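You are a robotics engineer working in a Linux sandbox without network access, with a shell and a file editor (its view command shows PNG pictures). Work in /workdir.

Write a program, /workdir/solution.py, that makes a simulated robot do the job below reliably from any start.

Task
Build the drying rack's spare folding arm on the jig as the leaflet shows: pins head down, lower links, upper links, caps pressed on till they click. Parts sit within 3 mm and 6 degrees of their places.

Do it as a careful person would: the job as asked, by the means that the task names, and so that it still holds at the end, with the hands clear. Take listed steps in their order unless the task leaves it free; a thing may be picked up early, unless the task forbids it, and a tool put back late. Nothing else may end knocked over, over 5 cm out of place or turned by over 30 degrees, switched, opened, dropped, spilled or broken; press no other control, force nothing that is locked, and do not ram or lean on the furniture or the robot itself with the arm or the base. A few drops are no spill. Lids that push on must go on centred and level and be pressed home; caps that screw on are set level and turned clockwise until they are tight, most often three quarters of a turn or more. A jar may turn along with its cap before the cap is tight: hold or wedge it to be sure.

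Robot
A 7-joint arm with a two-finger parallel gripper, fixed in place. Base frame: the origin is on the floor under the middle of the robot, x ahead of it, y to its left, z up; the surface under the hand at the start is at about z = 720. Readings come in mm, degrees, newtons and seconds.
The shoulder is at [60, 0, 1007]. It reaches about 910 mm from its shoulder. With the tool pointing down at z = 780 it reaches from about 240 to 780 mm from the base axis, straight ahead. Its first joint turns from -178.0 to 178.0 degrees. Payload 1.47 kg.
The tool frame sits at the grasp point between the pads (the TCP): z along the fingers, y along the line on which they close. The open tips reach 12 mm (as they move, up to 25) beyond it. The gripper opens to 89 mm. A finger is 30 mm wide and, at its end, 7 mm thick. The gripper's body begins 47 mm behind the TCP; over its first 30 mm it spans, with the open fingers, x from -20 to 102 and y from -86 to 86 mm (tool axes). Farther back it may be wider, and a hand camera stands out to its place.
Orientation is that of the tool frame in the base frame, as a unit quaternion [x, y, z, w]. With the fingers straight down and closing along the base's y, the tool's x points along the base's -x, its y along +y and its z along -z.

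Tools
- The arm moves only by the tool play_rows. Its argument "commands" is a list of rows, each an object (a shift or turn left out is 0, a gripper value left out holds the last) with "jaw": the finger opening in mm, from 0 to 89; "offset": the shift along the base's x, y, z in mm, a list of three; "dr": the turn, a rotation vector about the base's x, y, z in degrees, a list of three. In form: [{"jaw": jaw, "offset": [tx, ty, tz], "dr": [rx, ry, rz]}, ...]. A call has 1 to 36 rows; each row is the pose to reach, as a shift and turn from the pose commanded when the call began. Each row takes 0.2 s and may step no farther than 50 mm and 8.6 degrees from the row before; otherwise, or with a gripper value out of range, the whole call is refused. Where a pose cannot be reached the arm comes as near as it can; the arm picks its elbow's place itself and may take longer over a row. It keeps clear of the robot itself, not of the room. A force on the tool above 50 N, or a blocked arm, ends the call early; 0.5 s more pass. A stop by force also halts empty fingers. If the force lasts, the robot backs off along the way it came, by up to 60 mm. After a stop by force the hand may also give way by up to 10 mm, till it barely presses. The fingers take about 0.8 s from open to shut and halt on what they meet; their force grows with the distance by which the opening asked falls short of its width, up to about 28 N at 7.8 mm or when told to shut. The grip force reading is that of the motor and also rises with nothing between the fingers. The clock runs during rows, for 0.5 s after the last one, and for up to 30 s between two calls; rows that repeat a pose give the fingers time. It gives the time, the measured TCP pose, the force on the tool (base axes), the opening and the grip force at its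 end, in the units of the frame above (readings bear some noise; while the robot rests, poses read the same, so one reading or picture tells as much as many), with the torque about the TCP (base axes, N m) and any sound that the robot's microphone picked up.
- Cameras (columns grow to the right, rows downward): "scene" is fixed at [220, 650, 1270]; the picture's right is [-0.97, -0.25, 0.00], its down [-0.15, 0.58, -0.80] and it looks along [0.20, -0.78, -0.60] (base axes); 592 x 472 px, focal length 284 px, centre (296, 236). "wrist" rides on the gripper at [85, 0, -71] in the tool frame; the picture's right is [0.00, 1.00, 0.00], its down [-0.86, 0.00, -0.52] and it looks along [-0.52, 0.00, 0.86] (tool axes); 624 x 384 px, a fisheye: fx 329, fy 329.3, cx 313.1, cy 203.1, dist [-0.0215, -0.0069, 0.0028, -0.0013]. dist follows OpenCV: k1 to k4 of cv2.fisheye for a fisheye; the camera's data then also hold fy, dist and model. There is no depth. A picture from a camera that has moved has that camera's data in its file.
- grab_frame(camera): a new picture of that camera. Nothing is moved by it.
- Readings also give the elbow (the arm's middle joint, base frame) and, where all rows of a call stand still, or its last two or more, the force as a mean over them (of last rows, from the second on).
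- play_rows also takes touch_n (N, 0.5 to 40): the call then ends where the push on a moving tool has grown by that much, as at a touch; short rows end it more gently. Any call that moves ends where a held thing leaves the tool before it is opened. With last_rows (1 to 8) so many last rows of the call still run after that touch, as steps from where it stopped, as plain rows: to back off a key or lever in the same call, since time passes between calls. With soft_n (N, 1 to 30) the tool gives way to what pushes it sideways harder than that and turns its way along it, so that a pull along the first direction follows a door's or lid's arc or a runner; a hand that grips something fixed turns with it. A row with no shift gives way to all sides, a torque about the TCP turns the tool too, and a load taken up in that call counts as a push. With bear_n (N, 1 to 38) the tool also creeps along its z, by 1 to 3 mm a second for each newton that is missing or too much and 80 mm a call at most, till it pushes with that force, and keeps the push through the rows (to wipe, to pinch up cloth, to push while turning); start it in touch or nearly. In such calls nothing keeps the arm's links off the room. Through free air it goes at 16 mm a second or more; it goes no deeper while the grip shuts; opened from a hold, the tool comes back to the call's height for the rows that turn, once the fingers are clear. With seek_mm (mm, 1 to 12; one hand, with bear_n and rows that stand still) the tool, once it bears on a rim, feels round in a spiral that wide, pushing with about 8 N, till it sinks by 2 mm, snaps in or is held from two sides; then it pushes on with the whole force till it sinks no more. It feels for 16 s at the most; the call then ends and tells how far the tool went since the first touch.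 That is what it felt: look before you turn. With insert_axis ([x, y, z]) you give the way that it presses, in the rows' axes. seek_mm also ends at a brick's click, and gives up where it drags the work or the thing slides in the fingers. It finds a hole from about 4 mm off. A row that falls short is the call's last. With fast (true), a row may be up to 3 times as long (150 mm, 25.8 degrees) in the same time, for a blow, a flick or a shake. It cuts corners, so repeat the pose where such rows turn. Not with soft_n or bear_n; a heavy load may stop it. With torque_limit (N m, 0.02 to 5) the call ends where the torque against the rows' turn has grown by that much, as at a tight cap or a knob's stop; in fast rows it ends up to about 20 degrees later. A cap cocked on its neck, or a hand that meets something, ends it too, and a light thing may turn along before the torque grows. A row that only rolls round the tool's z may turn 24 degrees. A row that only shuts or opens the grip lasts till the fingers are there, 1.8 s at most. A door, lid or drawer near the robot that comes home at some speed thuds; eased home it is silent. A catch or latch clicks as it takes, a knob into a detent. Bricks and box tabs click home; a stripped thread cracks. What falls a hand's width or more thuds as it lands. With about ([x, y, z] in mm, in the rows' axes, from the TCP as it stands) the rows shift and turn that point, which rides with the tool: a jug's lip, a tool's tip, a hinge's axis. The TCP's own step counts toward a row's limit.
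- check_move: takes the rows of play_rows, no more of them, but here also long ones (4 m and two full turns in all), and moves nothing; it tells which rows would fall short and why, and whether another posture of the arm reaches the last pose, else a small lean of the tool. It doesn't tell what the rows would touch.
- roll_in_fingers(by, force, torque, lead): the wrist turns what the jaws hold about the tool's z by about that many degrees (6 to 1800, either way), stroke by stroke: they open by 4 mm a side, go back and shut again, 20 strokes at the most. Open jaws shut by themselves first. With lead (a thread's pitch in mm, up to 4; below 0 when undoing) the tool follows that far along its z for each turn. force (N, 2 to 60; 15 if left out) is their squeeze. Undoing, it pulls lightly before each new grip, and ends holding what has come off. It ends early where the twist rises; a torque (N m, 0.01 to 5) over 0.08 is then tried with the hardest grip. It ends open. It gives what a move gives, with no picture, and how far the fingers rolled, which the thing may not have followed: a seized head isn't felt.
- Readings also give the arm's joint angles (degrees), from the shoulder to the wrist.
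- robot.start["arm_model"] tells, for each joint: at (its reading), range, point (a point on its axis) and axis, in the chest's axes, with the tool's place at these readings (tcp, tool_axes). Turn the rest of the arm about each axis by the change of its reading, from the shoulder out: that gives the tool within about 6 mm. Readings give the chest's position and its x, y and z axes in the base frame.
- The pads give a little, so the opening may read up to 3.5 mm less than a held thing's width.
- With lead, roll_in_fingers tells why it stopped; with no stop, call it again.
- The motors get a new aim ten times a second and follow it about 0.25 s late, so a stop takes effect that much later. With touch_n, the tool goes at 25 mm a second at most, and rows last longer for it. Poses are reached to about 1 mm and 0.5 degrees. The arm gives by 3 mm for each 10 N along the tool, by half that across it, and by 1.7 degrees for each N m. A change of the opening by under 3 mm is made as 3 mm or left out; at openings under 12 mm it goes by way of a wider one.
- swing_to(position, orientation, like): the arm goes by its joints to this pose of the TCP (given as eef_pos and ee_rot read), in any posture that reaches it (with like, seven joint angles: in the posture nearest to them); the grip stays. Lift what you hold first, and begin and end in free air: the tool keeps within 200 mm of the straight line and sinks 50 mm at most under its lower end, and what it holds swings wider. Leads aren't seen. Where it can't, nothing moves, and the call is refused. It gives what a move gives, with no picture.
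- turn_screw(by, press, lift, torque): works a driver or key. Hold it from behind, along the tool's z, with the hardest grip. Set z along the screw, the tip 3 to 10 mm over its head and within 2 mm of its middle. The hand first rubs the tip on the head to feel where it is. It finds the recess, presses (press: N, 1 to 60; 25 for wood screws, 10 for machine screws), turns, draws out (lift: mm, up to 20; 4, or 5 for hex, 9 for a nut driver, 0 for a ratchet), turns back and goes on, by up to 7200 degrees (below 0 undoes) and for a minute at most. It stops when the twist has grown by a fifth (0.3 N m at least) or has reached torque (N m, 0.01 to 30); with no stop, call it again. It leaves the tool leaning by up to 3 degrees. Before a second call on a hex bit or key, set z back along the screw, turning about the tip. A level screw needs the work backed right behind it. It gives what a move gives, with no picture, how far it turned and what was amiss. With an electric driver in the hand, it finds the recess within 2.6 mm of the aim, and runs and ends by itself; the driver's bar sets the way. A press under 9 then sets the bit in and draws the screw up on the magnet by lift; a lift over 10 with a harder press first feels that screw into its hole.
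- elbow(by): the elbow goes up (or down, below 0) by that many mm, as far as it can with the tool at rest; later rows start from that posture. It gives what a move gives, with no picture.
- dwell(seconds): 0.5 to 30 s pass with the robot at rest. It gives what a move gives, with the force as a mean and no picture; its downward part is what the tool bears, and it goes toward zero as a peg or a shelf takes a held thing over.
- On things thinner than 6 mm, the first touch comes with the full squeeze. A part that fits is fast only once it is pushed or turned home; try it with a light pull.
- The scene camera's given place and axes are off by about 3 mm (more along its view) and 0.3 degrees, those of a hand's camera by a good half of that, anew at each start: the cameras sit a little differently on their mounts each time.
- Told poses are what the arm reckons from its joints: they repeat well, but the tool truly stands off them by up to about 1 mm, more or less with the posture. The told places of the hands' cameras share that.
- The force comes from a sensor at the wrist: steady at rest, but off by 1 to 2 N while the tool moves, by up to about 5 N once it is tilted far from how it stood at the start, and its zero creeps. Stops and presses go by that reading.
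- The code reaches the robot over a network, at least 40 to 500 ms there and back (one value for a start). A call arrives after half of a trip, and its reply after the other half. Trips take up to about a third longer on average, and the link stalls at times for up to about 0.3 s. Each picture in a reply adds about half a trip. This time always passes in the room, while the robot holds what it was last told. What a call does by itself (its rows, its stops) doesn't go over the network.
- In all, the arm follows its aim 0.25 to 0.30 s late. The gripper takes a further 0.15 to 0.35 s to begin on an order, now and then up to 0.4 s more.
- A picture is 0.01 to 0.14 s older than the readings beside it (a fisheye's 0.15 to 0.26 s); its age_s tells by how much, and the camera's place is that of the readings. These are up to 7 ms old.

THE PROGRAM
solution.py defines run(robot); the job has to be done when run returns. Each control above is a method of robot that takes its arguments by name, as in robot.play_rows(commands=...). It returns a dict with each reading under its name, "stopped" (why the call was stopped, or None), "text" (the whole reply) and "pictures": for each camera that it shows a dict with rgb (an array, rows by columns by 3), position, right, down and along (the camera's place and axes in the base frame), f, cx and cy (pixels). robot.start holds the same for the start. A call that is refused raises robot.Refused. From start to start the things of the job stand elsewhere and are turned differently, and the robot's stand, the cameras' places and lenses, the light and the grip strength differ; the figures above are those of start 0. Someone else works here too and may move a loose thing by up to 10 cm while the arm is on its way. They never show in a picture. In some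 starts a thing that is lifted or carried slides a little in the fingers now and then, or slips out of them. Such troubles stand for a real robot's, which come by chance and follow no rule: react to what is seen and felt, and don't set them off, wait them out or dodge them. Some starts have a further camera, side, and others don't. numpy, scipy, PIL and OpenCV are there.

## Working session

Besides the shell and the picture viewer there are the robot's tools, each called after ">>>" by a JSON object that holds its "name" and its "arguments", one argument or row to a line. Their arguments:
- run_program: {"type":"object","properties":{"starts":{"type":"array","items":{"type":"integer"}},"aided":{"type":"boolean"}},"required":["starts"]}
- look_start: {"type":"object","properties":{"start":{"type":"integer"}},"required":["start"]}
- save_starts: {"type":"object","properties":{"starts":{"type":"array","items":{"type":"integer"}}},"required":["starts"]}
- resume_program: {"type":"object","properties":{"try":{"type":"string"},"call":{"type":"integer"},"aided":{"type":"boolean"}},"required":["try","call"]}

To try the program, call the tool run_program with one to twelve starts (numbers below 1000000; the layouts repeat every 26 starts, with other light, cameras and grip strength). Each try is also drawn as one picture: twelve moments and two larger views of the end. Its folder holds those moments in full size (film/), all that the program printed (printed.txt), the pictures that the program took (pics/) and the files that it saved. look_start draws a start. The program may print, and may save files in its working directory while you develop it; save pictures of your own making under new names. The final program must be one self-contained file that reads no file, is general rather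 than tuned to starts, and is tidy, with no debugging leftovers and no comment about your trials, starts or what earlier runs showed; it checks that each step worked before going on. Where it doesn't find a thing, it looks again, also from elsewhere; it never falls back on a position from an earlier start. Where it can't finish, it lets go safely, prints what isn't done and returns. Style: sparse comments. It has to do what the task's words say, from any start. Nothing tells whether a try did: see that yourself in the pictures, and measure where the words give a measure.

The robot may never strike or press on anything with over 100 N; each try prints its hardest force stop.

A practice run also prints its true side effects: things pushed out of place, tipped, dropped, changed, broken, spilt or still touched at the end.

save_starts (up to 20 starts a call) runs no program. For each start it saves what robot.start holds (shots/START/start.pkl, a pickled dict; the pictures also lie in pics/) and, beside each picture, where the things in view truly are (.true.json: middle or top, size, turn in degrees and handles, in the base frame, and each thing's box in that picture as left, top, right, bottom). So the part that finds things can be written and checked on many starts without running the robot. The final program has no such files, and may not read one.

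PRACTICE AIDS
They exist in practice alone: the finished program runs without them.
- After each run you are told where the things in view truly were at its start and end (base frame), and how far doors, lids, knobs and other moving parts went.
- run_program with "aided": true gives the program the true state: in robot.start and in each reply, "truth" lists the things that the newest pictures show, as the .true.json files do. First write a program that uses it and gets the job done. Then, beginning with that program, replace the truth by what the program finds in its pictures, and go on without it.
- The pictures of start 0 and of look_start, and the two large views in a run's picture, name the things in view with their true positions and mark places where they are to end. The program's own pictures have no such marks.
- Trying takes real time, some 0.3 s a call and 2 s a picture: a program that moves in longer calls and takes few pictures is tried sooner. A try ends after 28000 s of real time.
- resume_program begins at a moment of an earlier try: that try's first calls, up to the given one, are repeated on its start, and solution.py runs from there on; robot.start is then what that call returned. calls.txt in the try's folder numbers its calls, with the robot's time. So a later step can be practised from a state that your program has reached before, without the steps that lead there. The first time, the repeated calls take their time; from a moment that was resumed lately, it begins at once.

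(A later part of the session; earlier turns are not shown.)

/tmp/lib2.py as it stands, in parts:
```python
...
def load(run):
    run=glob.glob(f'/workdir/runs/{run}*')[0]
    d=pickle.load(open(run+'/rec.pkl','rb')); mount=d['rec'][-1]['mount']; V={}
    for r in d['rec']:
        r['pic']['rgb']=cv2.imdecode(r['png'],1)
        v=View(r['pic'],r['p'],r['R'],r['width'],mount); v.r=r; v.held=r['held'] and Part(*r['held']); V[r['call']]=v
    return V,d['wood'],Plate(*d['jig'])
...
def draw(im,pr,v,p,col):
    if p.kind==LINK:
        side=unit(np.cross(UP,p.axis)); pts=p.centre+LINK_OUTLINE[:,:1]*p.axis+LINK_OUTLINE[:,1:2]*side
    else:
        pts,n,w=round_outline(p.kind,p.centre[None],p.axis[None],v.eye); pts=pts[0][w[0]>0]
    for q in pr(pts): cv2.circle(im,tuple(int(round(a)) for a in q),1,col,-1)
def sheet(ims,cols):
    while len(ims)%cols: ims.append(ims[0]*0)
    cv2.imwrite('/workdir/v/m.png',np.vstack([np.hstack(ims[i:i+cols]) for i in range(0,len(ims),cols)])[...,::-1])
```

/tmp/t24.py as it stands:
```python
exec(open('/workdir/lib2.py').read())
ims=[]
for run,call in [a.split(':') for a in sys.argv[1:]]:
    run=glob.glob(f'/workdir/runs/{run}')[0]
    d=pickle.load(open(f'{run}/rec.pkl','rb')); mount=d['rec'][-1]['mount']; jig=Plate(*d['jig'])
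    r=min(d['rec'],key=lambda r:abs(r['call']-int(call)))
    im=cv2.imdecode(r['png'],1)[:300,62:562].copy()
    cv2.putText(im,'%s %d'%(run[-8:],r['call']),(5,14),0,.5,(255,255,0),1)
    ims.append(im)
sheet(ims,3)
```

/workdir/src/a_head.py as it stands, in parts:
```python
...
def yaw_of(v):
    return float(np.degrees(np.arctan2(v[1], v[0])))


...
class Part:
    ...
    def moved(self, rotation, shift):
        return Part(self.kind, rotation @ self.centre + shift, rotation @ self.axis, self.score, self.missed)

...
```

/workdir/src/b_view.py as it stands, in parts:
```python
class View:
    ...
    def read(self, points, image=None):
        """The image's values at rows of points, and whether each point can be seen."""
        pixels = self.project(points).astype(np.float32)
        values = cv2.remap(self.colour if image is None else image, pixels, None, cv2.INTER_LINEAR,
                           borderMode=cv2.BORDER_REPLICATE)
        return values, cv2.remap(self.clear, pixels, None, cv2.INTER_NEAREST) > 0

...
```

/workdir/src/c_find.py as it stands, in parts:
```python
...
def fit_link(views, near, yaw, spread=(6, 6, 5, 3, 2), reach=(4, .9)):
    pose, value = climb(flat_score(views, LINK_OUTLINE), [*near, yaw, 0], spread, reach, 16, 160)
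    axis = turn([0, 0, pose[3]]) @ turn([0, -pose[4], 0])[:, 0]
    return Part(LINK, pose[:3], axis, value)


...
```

```bash
cd /workdir && export OMP_NUM_THREADS=1 && python3 /tmp/t24.py 025_start78:390 025_start79:262 025_start79:290 025_start81:323 025_start81:392 025_start83:285 025_start89:277 025_start95:394 025_start95:590; cut -c1-150 runs/025_start79/log.txt | sed -n '/^50 /,/^183 /p' | grep -v "lower\|jig\|held"; echo; cut -c1-150 runs/025_start95/log.txt | sed -n '/^77 /,/^200 /p' | grep -v "lower\|jig\|held"
```

```text
50 LETGO pin t 0.96 [577.4 -43.6 824.9]
58   verify pin False
64 inspect pin [581.8 -55.3 751. ] t0 y0 s0.57 (err [ 0.8 -0.3  0. ] T0) cost 3/0 yaw 240 z 773.0 open 26 ready
70   take pin 7.50 [-4.7  0.  22.1]
77   seek [597.6 -30.2 781.5] [ 0.   0.3 -0.1] [-0.7, 0.1, -5.4] None stopped in row 3: it sank and bears again, or
77   install pin True
85   verify pin True
91 inspect pin [ 495.9 -414.6  742. ] t0 y0 s0.39 (err [-0.1 -0.6  0. ] T0) cost 0/0 yaw 320 z 764.0 open 26 ready
97   take pin 8.20 [-0.2 -0.  22.2]
98 LETGO pin t 0.81 [528.3 -52.6 824.6]
107 inspect pin [523.6 -53.8 751. ] t0 y0 s0.59 (err [0.6 0.2 0. ] T0) cost 0/0 yaw 300 z 773.0 open 26 ready
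113   take pin 8.20 [ 0.1  0.  21.8]
120   seek [538.   29.9 780.8] [-0.1  0.6  0.5] [-1.1, 0.1, -5.7] None stopped in row 3: it sank and bears again, or
120   install pin True
128   verify pin True
137 inspect pin [446.7 147.9 733. ] t0 y0 s0.55 (err [ 0.7 -0.1  0. ] T0) cost 5/0 yaw 0 z 755.0 open 26 ready
143   take pin 8.20 [ 8.8  0.  21.8]
143 LETGO pin t 0.00 [437.7 148.  824.7]
155 inspect pin [449.  119.  726.7] t103 y-84 s0.65 (err [ 1.  -0.   0.7] T103) cost 52/38 yaw 106 z 749.5 open 28 tilted
161   take pin 16.30 [-21.3  -0.   12.3]
161   aside pin tilt 45.00 [356.  -23.6 750.5]
176 inspect pin [354.6 -29.6 726.7] t103 y-103 s0.79 (err [ 0.6 -0.6  0.7] T103) cost 0/0 yaw -103 z 746.2 open 28 
182   take pin 8.20 [-9.3  0.  19.4]
182   aside pin tilt 72.00 [356.  -14.4 750. ]
194 inspect pin [357.4 -24.7 733. ] t0 y0 s0.62 (err [ 0.4 -0.7  0. ] T0) cost 0/0 yaw 270 z 755.0 open 26 ready
200   take pin 8.20 [ 0.2  0.  22.4]
206   install pin True
214   verify pin True
220 inspect pin [604.7 140.5 733. ] t0 y0 s0.44 (err [ 0.7 -0.5  0. ] T0) cost 7/6 yaw 90 z 760.0 open 26 ready
226   take pin 8.20 [ 0.1  0.  27.1]
233   seek [482.9 -31.5 784.5] [-1.9 15.2  6.8] [-0.6, -1.4, -1.7] None None
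233   install pin True
241   verify pin True
247 inspect link [578.7 265.1 746. ] t90 y90 s0.81 (err [0.7 0.1 0.5] T0) cost 3/3 yaw -90 z 765.0 open 36 ready
253   take link 20.10 [-27.2   0.   18.9]
254 LETGO link t 1.00 [560.9  13.3 825.5]
262   verify link False
271 inspect link [574.3  61.8 743. ] t90 y130 s0.81 (err [ 0.3 -0.2  0.5] T0) cost 25/0 yaw -50 z 763.8 open 36 ready
277   take link 20.10 [-30.1   0.   21. ]
284   seek [560.4   9.9 787.8] [-0.1  0.1  0.5] [0.6, 2.7, -11.4] None stopped in row 3: it sank and bears again, or
293   seek [558.    6.4 786.8] [4.4 3.8 4.4] [-2.4, -1.6, -0.4] None None
295   install link False
295   aside link tilt -0.15 [356.  -60.1 745.9]
307 inspect link [356.2 -29.7 725. ] t90 y90 s0.76 (err [0.2 0.3 0.5] T0) cost 0/0 yaw -90 z 745.8 open 36 ready
313   take link 20.10 [-29.7  -0.   21.2]
320   seek [557.6  11.7 795.7] [ 0.3  0.3 -0.1] [-2.3, 3.2, -7.8] None stopped in row 3: it sank and bears again, or
325   SLID [-0.5 -0.   2.8] 4.36
329   seek [560.7   9.2 792.9] [-0.3  0.5 -0.3] [-1.2, 1.9, -7.6] None stopped in row 3: it sank and bears again, or
331   install link False
331   aside link tilt -4.45 [356.  -61.9 746.6]
343 inspect link [356.4 -31.5 725. ] t90 y90 s0.77 (err [ 0.4 -0.5  0.5] T0) cost 0/0 yaw -90 z 745.8 open 36 ready
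349   take link 20.10 [-30.3   0.   20.9]
356   seek [560.    8.6 794.5] [0.1 0.  0. ] [0.1, 0.8, -8.6] None stopped in row 3: it sank and bears again, or
365   seek [559.2  11.5 790.5] [-1.4 -0.9  7.4] [-0.6, 3.9, -10.3] None None
367   install link False
367   aside link tilt -0.08 [356.  -60.3 745.9]
379 inspect link [356.7 -29.1 725. ] t90 y90 s0.76 (err [ 0.7 -0.1  0.5] T0) cost 0/0 yaw -90 z 745.8 open 36 ready
385   take link 20.10 [-30.   0.  21.]
392   seek [560.1   7.5 793.9] [-0.4  0.2  0.2] [0.3, 0.1, -9.3] None stopped in row 3: it sank and bears again, or
401   seek [554.4   7.2 789.9] [0.6 0.9 0.4] [-5.2, -0.5, -11.2] None stopped in row 3: it sank and bears again, or
403   install link False
403   aside link tilt -0.16 [356.  -60.  745.9]
415 inspect link [356.1 -30.2 725. ] t90 y90 s0.77 (err [ 0.1 -0.2  0.5] T0) cost 0/0 yaw -90 z 745.8 open 36 ready
421   take link 20.10 [-30.2  -0.   20.6]
424   SLID [-1.4  0.   2.1] 3.34
428   seek [554.9   6.8 787.9] [0.9 0.1 7.2] [-5.0, -0.9, -1.8] None None
437   seek [555.2   6.6 785.9] [ 2.1 -0.2  6.5] [-5.6, -0.5, -2.7] None None
437   install link True
445   verify link False
466 inspect link [468.9 103.1 756.5] t100 y-48 s0.53 (err [-67.1  75.1 -10. ] T3) GONE
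474 inspect link [633.9 264.9 746. ] t90 y90 s0.82 (err [ 0.9 -0.1  0.5] T0) cost 3/3 yaw -90 z 765.0 open 36 ready
480   take link 20.10 [-26.7   0.   19.3]
487   seek [554.9  15.4 789.5] [ 1.3 -2.2  5.2] [-2.5, 5.7, -1.3] None None
492   SLID [-0.6 -0.  -0.5] 5.73
496   seek [552.9   9.3 785. ] [0.7 0.4 7.1] [-4.3, -2.5, -1.9] None None
498   install link False
498   aside link tilt 5.57 [356.  -55.4 746.4]
510 inspect link [356.1 -30.6 725. ] t90 y90 s0.76 (err [0.1 0.4 0.5] T0) cost 0/0 yaw -90 z 745.8 open 36 ready
516   take link 20.10 [-30.   0.  21.]
523   seek [555.8   5.2 786.5] [ 0.3 -0.3  8.2] [-4.3, -2.5, -0.8] None None
532   seek [559.3  16.  787. ] [-1.6 -0.6  6.8] [-0.5, 7.6, 0.6] None None
534   install link False
534   aside link tilt -0.08 [356. -60. 746.]
546 inspect link [355.6 -30.2 725. ] t90 y90 s0.76 (err [ 0.6 -0.2  0.5] T0) cost 0/0 yaw -90 z 745.8 open 36 ready
552   take link 20.10 [-30.1  -0.   21.1]
559   seek [556.4  10.6 787.9] [-1.5 -8.3  9.5] [-3.5, 2.8, 1.0] None None
568   seek [555.    5.5 787. ] [ 1.1 -2.7  7. ] [-4.7, -1.8, 0.4] None None
570   install link False
570   aside link tilt -0.32 [356.  -60.3 745.9]
582 inspect link [356.3 -30.  725. ] t90 y90 s0.77 (err [ 0.3 -0.   0.5] T0) cost 0/0 yaw -90 z 745.8 open 36 ready
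588   take link 20.10 [-29.8   0.   20.9]
595   seek [564.3   9.6 786.4] [-0.7  2.1  6.3] [4.6, 1.8, -0.3] None None
600   SLID [-1.4  0.   0.5] 4.55
604   seek [547.2   0.3 784.9] [ 0.1 -1.3  2.6] [-11.6, -7.7, -3.2] None None
604   install link True
616 inspect link [562.3  48.5 743. ] t90 y129 s0.83 (err [ 0.3 -0.5  0.5] T0) cost 28/3 yaw -51 z 763.8 open 36 ready
622   take link 20.10 [-33.6   0.   21.1]
629   seek [556.9   4.2 787.3] [ 0.6 -3.1  8.8] [-5.0, -0.5, -0.2] None None
638   seek [565.6  12.7 786.3] [1.4 1.1 5.3] [3.3, 7.8, -0.4] None None
640   install link False
640   aside link tilt -0.10 [356.  -63.6 746. ]
652 inspect link [356.2 -30.1 725. ] t90 y90 s0.76 (err [ 0.2 -0.1  0.5] T0) cost 0/0 yaw -90 z 745.8 open 36 ready
658   take link 20.10 [-29.9   0.   20.5]
665   seek [560.    7.6 785.7] [-4.5 -0.8  8.7] [0.6, -0.6, -1.2] None None
674   seek [555.2   3.7 786.1] [ 1.7 -2.3  6.9] [-4.2, -4.0, 0.1] None None
676   install link False
676   aside link tilt 0.16 [356.  -59.9 745.6]
688 inspect link [356.5 -30.3 725. ] t90 y90 s0.77 (err [ 0.5 -0.3  0.5] T0) cost 0/0 yaw -90 z 745.8 open 36 ready
694   take link 20.10 [-30.1  -0.   20.6]
701   seek [564.4   7.3 787.2] [-1.4  1.1  5.7] [4.4, -0.5, 0.2] None None
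710   seek [562.8  19.  786.9] [2.1 2.2 4.5] [3.0, 11.3, 0.1] None None
712   install link False
712   aside link tilt -0.08 [356.  -60.1 745.6]
724 inspect link [356.6 -29.9 725. ] t90 y90 s0.77 (err [0.6 0.1 0.5] T0) cost 0/0 yaw -90 z 745.8 open 36 ready
730   take link 20.10 [-30.    0.   21.2]
737   seek [556.7  12.5 787.5] [-1.3 -2.3  7. ] [-3.0, 4.8, 0.0] None None
746   seek [564.7   8.4 786.8] [-0.3  2.2  6.9] [5.1, 1.0, 0.1] None None
748   install link False
748   aside link tilt -0.24 [356.  -60.1 746.1]
760 inspect link [355.9 -29.6 725. ] t90 y90 s0.77 (err [0.9 0.4 0.5] T0) cost 0/0 yaw -90 z 745.8 open 36 ready
766   take link 20.10 [-30.   -0.   21.3]
773   seek [554.3  10.3 787.8] [ 0.3 -2.8  7.5] [-4.8, 2.5, 0.3] None None
782   seek [564.3   8.  786.6] [-1.   1.9  6.8] [5.3, 0.3, -0.3] None None
784   install link False
784   aside link tilt 0.08 [356.  -60.  746.3]
796 inspect link [355.7 -30.5 725. ] t90 y90 s0.77 (err [ 0.7 -0.5  0.5] T0) cost 0/0 yaw -90 z 745.8 open 36 ready
802   take link 20.10 [-29.9   0.   20.9]
809   seek [556.   16.2 787.4] [ 0.2 -2.8  8. ] [-2.8, 8.3, 0.5] None None
818   seek [563.   12.5 787.1] [-1.7  0.3  6.7] [3.4, 4.7, 0.9] None None
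820   install link False
820   aside link tilt -0.24 [356.  -60.  745.8]
832 inspect link [356.3 -30.3 725. ] t90 y90 s0.76 (err [ 0.3 -0.3  0.5] T0) cost 0/0 yaw -90 z 745.8 open 36 ready
838   take link 20.10 [-29.8   0.   21.1]
845   seek [560.8   8.2 785.9] [0.6 1.2 5.2] [1.0, 0.6, -1.5] None None
854   seek [559.4  12.  786.7] [-0.1 -1.5  6.8] [-0.2, 4.8, 0.2] None None
856   install link False
856   aside link tilt -0.16 [356.  -59.9 746. ]
868 inspect link [355.7 -30.  725. ] t90 y90 s0.76 (err [ 0.7 -0.   0.5] T0) cost 0/0 yaw -90 z 745.8 open 36 ready
874   take link 20.10 [-30.2   0.   20.5]
881   seek [563.1  -0.8 787.3] [2.7 0.4 5.9] [3.4, -7.9, 0.5] None None
890   seek [551.5  -0.9 777.1] [-0.1  0.   0.2] [-7.9, -8.1, -8.9] None stopped in row 3: it sank and bears again, or
890   install link True
898   verify link False
901 inspect link [529.7  19.7 756.1] t91 y136 s0.76 (err [-0.3 -0.3 -0.4] T0) GONE
907 inspect link [ 578.2 -325.5  746. ] t90 y90 s0.83 (err [ 0.2 -0.5  0.5] T0) cost 3/3 yaw -90 z 765.0 open 36 ready
913   take link 20.10 [-27.2   0.   18.7]
919   install link True
924   verify link True
930 inspect link [ 633.3 -325.3  746. ] t90 y90 s0.82 (err [ 0.3 -0.3  0.5] T0) cost 5/3 yaw 90 z 765.0 open 36 ready
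936   take link 20.10 [-26.6   0.   19.3]
937 LETGO link t 1.00 [521.  -70.4 824.9]
945   verify link False
954 inspect link [486.3 -32.9 765.5] t96 y-48 s0.61 (err [-18.7 -32.9  23. ] T0) GONE
983     link [504.3  -0.6 743. ] t90 y133 s0.63 (err [-0.7 -0.6  0.5] T0)
983     link [538.7 -87.9 753.6] t86 y131 s0.57 (err [ 0.7  2.1 -5.9] T10)
983     cap [483.2 300.4 736. ] t0 y0 s0.63 (err [0.2 0.4 0. ] T0)
983     cap [444.6 230.3 727. ] t0 y0 s0.44 (err [-0.4 -0.7  0. ] T0)
983     cap [ 428.5 -299.1  727. ] t180 y-180 s0.43 (err [-1.5 -1.1  0. ] T180)
983     cap [ 386.8 -345.2  729.4] t90 y81 s0.33 (err [-1.2 -0.2  2.4] T0)
998 inspect link [487.4 -33.5 764.8] t90 y-48 s0.58 (err [-17.6 -33.5  22.3] T0) GONE
1010 inspect link [487.3 -33.8 764.5] t90 y-48 s0.54 (err [-17.7 -33.8  22. ] T0) GONE
1036     link [540.1 -90.7 760.9] t85 y134 s0.54 (err [ 2.1 -0.7  1.4] T10)
1036     cap [482.7 300.1 736. ] t0 y0 s0.55 (err [-0.3  0.1  0. ] T0)
1036     cap [ 429.4 -299.3  727. ] t180 y-180 s0.45 (err [-0.6 -1.3  0. ] T180)
1036     cap [444.3 231.5 727. ] t0 y0 s0.38 (err [-0.7  0.5  0. ] T0)
1036     cap [ 386.3 -345.5  727. ] t0 y0 s0.36 (err [-1.7 -0.5  0. ] T0)
1060 inspect link [487.  -33.9 764. ] t91 y-47 s0.60 (err [-18.  -33.9  21.5] T0) GONE
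1083     link [538.4 -91.3 757.9] t98 y-48 s0.58 (err [ 0.4 -1.3 -1.6] T10)
1083     link [ 592.4 -150.7  744.6] t81 y132 s0.49 (err [ 54.4 -60.7 -14.9] T10)
1083     cap [482.8 299.7 736. ] t0 y0 s0.59 (err [-0.2 -0.3  0. ] T0)
1083     cap [445.  230.4 727. ] t0 y0 s0.42 (err [ 0.  -0.6  0. ] T0)
1083     cap [ 429.7 -299.   731.6] t180 y-180 s0.39 (err [-0.3 -1.   4.6] T180)
1083     cap [ 386.7 -346.5  729.4] t90 y96 s0.29 (err [-1.3 -1.5  2.4] T0)
1095 inspect link [488.6  86.6 746. ] t90 y-46 s0.65 (err [-49.4  56.6 -10.5] T0) GONE
1113 inspect link [486.1  87.1 752.5] t92 y-46 s0.70 (err [-51.9  57.1  -4. ] T0) GONE
1142     link [504.3  -0.6 743. ] t90 y133 s0.63 (err [-0.7 -0.6  0.5] T0)
1142     link [538.5 -88.3 754.6] t84 y131 s0.61 (err [ 0.5  1.7 -4.9] T10)
1142     cap [483.1 300.4 736. ] t0 y0 s0.62 (err [0.1 0.4 0. ] T0)
1142     cap [ 428.9 -299.8  727. ] t180 y-180 s0.44 (err [-1.1 -1.8  0. ] T180)
1142     cap [444.5 230.6 727. ] t0 y0 s0.40 (err [-0.5 -0.4  0. ] T0)
1142     cap [ 387.  -345.2  729.4] t90 y77 s0.33 (err [-1.  -0.2  2.4] T0)
1151 inspect link [511.8 -72.4 743. ] t90 y-43 s0.50 (err [-26.2  17.6 -16.5] T10) GONE
1157 inspect link [ 596.5 -149.3  748.1] t87 y137 s0.70 (err [ 58.5 -59.3 -11.4] T10) GONE
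1183     link [540.3 -91.4 759.9] t94 y-46 s0.53 (err [ 2.3 -1.4  0.4] T10)
1183     cap [482.6 300.3 736. ] t0 y0 s0.56 (err [-0.4  0.3  0. ] T0)
1183     cap [ 429.  -299.4  727. ] t180 y-180 s0.44 (err [-1.  -1.4  0. ] T180)
1183     cap [444.4 231.6 727. ] t0 y0 s0.40 (err [-0.6  0.6  0. ] T0)
1183     cap [ 387.8 -344.6  727. ] t0 y0 s0.39 (err [-0.2  0.4  0. ] T0)
1189 inspect link [481.5 -33.1 761.2] t92 y-45 s0.67 (err [-23.5 -33.1  18.7] T0) GONE
1212     link [ 592.5 -150.9  744.5] t81 y132 s0.49 (err [ 54.5 -60.9 -15. ] T10)
1212     link [540.3 -87.6 751.8] t85 y129 s0.47 (err [ 2.3  2.4 -7.7] T10)
1212     cap [482.9 299.7 736. ] t0 y0 s0.57 (err [-0.1 -0.3  0. ] T0)
1212     cap [ 428.3 -299.1  727. ] t180 y-180 s0.47 (err [-1.7 -1.1  0. ] T180)
1212     cap [ 386.2 -344.8  727. ] t0 y0 s0.37 (err [-1.8  0.2  0. ] T0)
1212     cap [445.3 230.9 729.4] t90 y-125 s0.31 (err [ 0.3 -0.1  2.4] T0)
1215 inspect link [540.3 -87.6 751.8] t85 y129 s0.47 (err [ 2.3  2.4 -7.7] T10) GONE
1230 inspect link [486.9 -33.5 765.7] t91 y-48 s0.59 (err [-18.1 -33.5  23.2] T0) GONE
1259     link [504.3  -0.7 743. ] t90 y133 s0.61 (err [-0.7 -0.7  0.5] T0)
1259     link [538.8 -88.3 753.4] t85 y131 s0.59 (err [ 0.8  1.7 -6.1] T10)
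1259     cap [482.3 300.2 736. ] t0 y0 s0.58 (err [-0.7  0.2  0. ] T0)
1259     cap [445.1 230.4 727. ] t0 y0 s0.45 (err [ 0.1 -0.6  0. ] T0)
1259     cap [ 428.6 -299.4  727. ] t180 y-180 s0.44 (err [-1.4 -1.4  0. ] T180)
1259     cap [ 387.  -345.5  729.4] t90 y83 s0.33 (err [-1.  -0.5  2.4] T0)
1271 inspect link [486.4 -32.6 765.7] t90 y-48 s0.64 (err [-18.6 -32.6  23.2] T0) GONE
1277 inspect link [ 594.9 -152.   744. ] t88 y137 s0.67 (err [ 56.9 -62.  -15.5] T10) GONE
1303     link [540.2 -90.7 761. ] t85 y134 s0.55 (err [ 2.2 -0.7  1.5] T10)
1303     cap [482.5 300.4 736. ] t0 y0 s0.54 (err [-0.5  0.4  0. ] T0)
1303     cap [ 429.  -299.5  727. ] t180 y-180 s0.42 (err [-1.  -1.5  0. ] T180)
1303     cap [444.5 231.7 727. ] t0 y0 s0.39 (err [-0.5  0.7  0. ] T0)
1303     cap [ 386.  -346.1  727. ] t0 y0 s0.36 (err [-2.  -1.1  0. ] T0)
1321 inspect link [478.4 -23.6 771.7] t90 y-46 s0.52 (err [-26.6 -23.6  29.2] T0) GONE

77 LETGO pin t 1.00 [581.2  31.8 825.8]
85   verify pin False
94 inspect pin [571.6  67.5 744.7] t103 y82 s0.70 (err [0.6 0.5 0.7] T103) cost 16/0 yaw 82 z 764.2 open 28 
100   take pin 8.00 [-9.1  0.  19.8]
100   aside pin tilt 72.00 [408. -46. 750.]
116 inspect pin [406.1 -39.4 733. ] t0 y0 s0.62 (err [0.1 0.6 0. ] T0) cost 0/0 yaw 90 z 755.0 open 26 ready
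122   take pin 8.00 [ 0.1  0.  21.9]
128   install pin True
136   verify pin True
142 inspect pin [568.7 284.7 742. ] t0 y0 s0.54 (err [-0.3  0.7  0. ] T0) cost 0/0 yaw 30 z 764.0 open 26 ready
148   take pin 8.00 [-0.4  0.  21.7]
149 LETGO pin t 0.67 [580.2  32.5 824.9]
164 inspect pin [587.5  29.9 759.7] t0 y0 s0.31 (err [-0.5 -0.1  0.7] T0) cost 6/0 yaw 50 z 781.7 open 26 ready
171   take pin 8.00 [-0.   0.  22.2]
177   install pin True
185   verify pin True
191 inspect pin [ 393.6 -308.9  733. ] t0 y0 s0.59 (err [-0.4  0.1  0. ] T0) cost 0/0 yaw 320 z 755.0 open 26 ready
197   take pin 7.50 [-0.3  0.  22.2]
```

View /workdir/v/m.png

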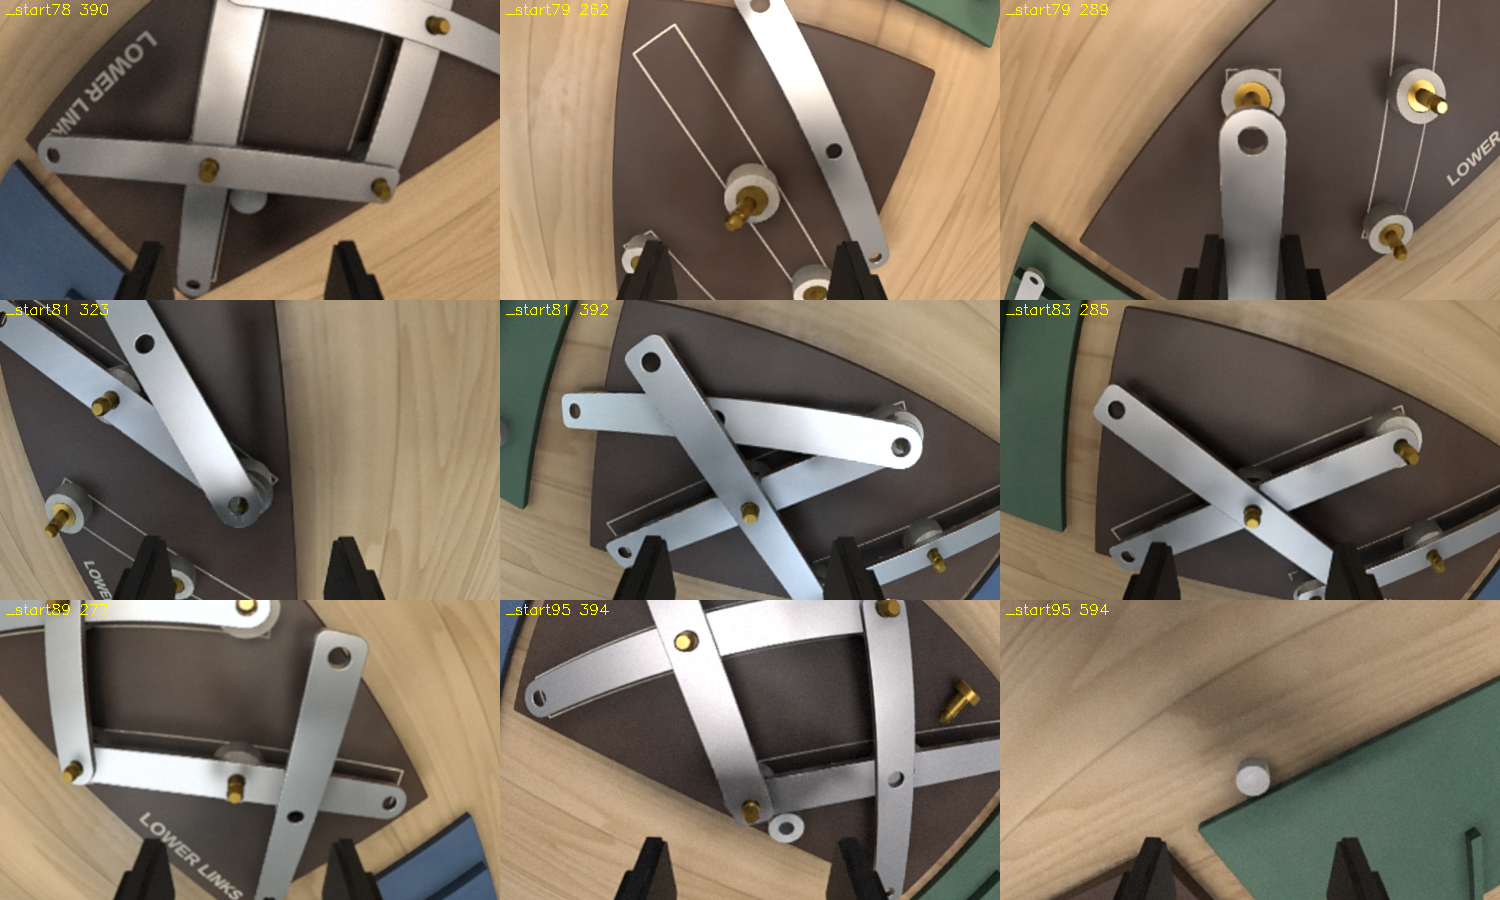

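```bash
cd /workdir && export OMP_NUM_THREADS=1 && cat > /tmp/t25.py <<'E'
exec(open('/workdir/lib2.py').read())
V,wood,jig=load('025_start79')
for c in (241,253,262,280,289,316,424):
    k=min(V,key=lambda k:abs(k-c)); print(k,[(t['centre'],t.get('tilt')) for t in V[k].r['truth'] if t['name']=='pivot pin'],[(t['centre'][:2],t.get('yaw',t.get('turn'))) for t in V[k].r['truth'] if t['name']=='link jig'])
print(jig)
V,wood,jig=load('025_start83')
v=V[275]; known=v.held.moved(v.rotation,v.tcp); print(known.centre,known.axis,[t for t in v.r['truth'] if t['name']=='flat link' and t['centre'][2]>780])
for sp,re in (((4,4,3,1,4),(3,.6)),((4,4,6,1,8),(4,.6))):
    l=fit_link([v],known.centre,yaw_of(known.axis),sp,re); print(l.centre,l.tilt,l.score)
im=v.picture['rgb'].copy(); draw(im,v.project,v,known,(255,0,0)); draw(im,v.project,v,l,(0,255,0))
sheet([im],1)
E
python3 /tmp/t25.py; cut -c1-160 runs/025_start83/log.txt | sed -n '/^251 /,/^278 /p'
```

```text
241 [([483.0, -30.0, 759.0], 0), ([538.0, -90.0, 759.0], 0), ([538.0, 30.0, 759.0], 0), ([593.0, -30.0, 759.0], 0)] [([538.0, -30.0], -90.0)]
247 [([538.0, -90.0, 759.0], 0)] [([538.0, -30.0], -90.0)]
262 [([483.0, -30.0, 759.0], 0), ([538.0, -90.0, 759.0], 0), ([534.0, 28.0, 761.0], 27), ([593.0, -30.0, 759.0], 0)] [([538.0, -30.0], -90.0)]
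280 [([483.0, -30.0, 759.0], 0), ([538.0, -90.0, 759.0], 0), ([593.0, -30.0, 759.0], 0)] [([538.0, -30.0], -90.0)]
289 [([483.0, -30.0, 759.0], 0), ([538.0, -90.0, 759.0], 0), ([593.0, -30.0, 759.0], 0)] [([538.0, -30.0], -90.0)]
316 [([483.0, -30.0, 759.0], 0), ([538.0, -90.0, 759.0], 0), ([585.0, -35.0, 765.0], 0)] [([538.0, -30.0], -90.0)]
424 [([483.0, -30.0, 759.0], 0), ([538.0, -90.0, 759.0], 0), ([575.0, -69.0, 744.0], 103)] [([538.0, -30.0], -90.0)]
Plate(centre=array([538.4, -30.3, 752. ]), yaw=np.float64(-0.08641492224401001), half=(0.0, 0.0), radius=0.0)
[587.8  30.1 806.4] [ 0.7  0.7 -0. ] [{'name': 'flat link', 'centre': [589.0, 31.0, 802.0], 'size': [182.0, 20.0, 5.0], 'yaw': -133.0, 'tilt': 11, 'foot_top_z': [795.0, 808.0]}]
[587.9  30.3 804.6] 91.90390219641951 0.6612535134321306
[587.8  30.2 804.9] 92.0167458187076 0.6566106752288051
251 LETGO link t 0.45 [ 626.2 -195.3  825.7]
266 inspect link [ 637.7 -175.2  748.1] t84 y66 s0.75 (err [-0.3 -1.2  1.6] T13) cost 13/3 yaw -114 z 764.5 open 36 ready
269   lower 764.51 short -0.21 F [ 0.1  0.2 -0.1]
272   take link 20.40 [-26.8   0.   16.3]
275   held link true-prior [-1.7 -0.3  1.7] after [-1.7 -0.3  1.7] tilt 11
275   jig [0.3 0.9] -0.2 1
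278 DROPPED at [571.   11.4 800.2]
```

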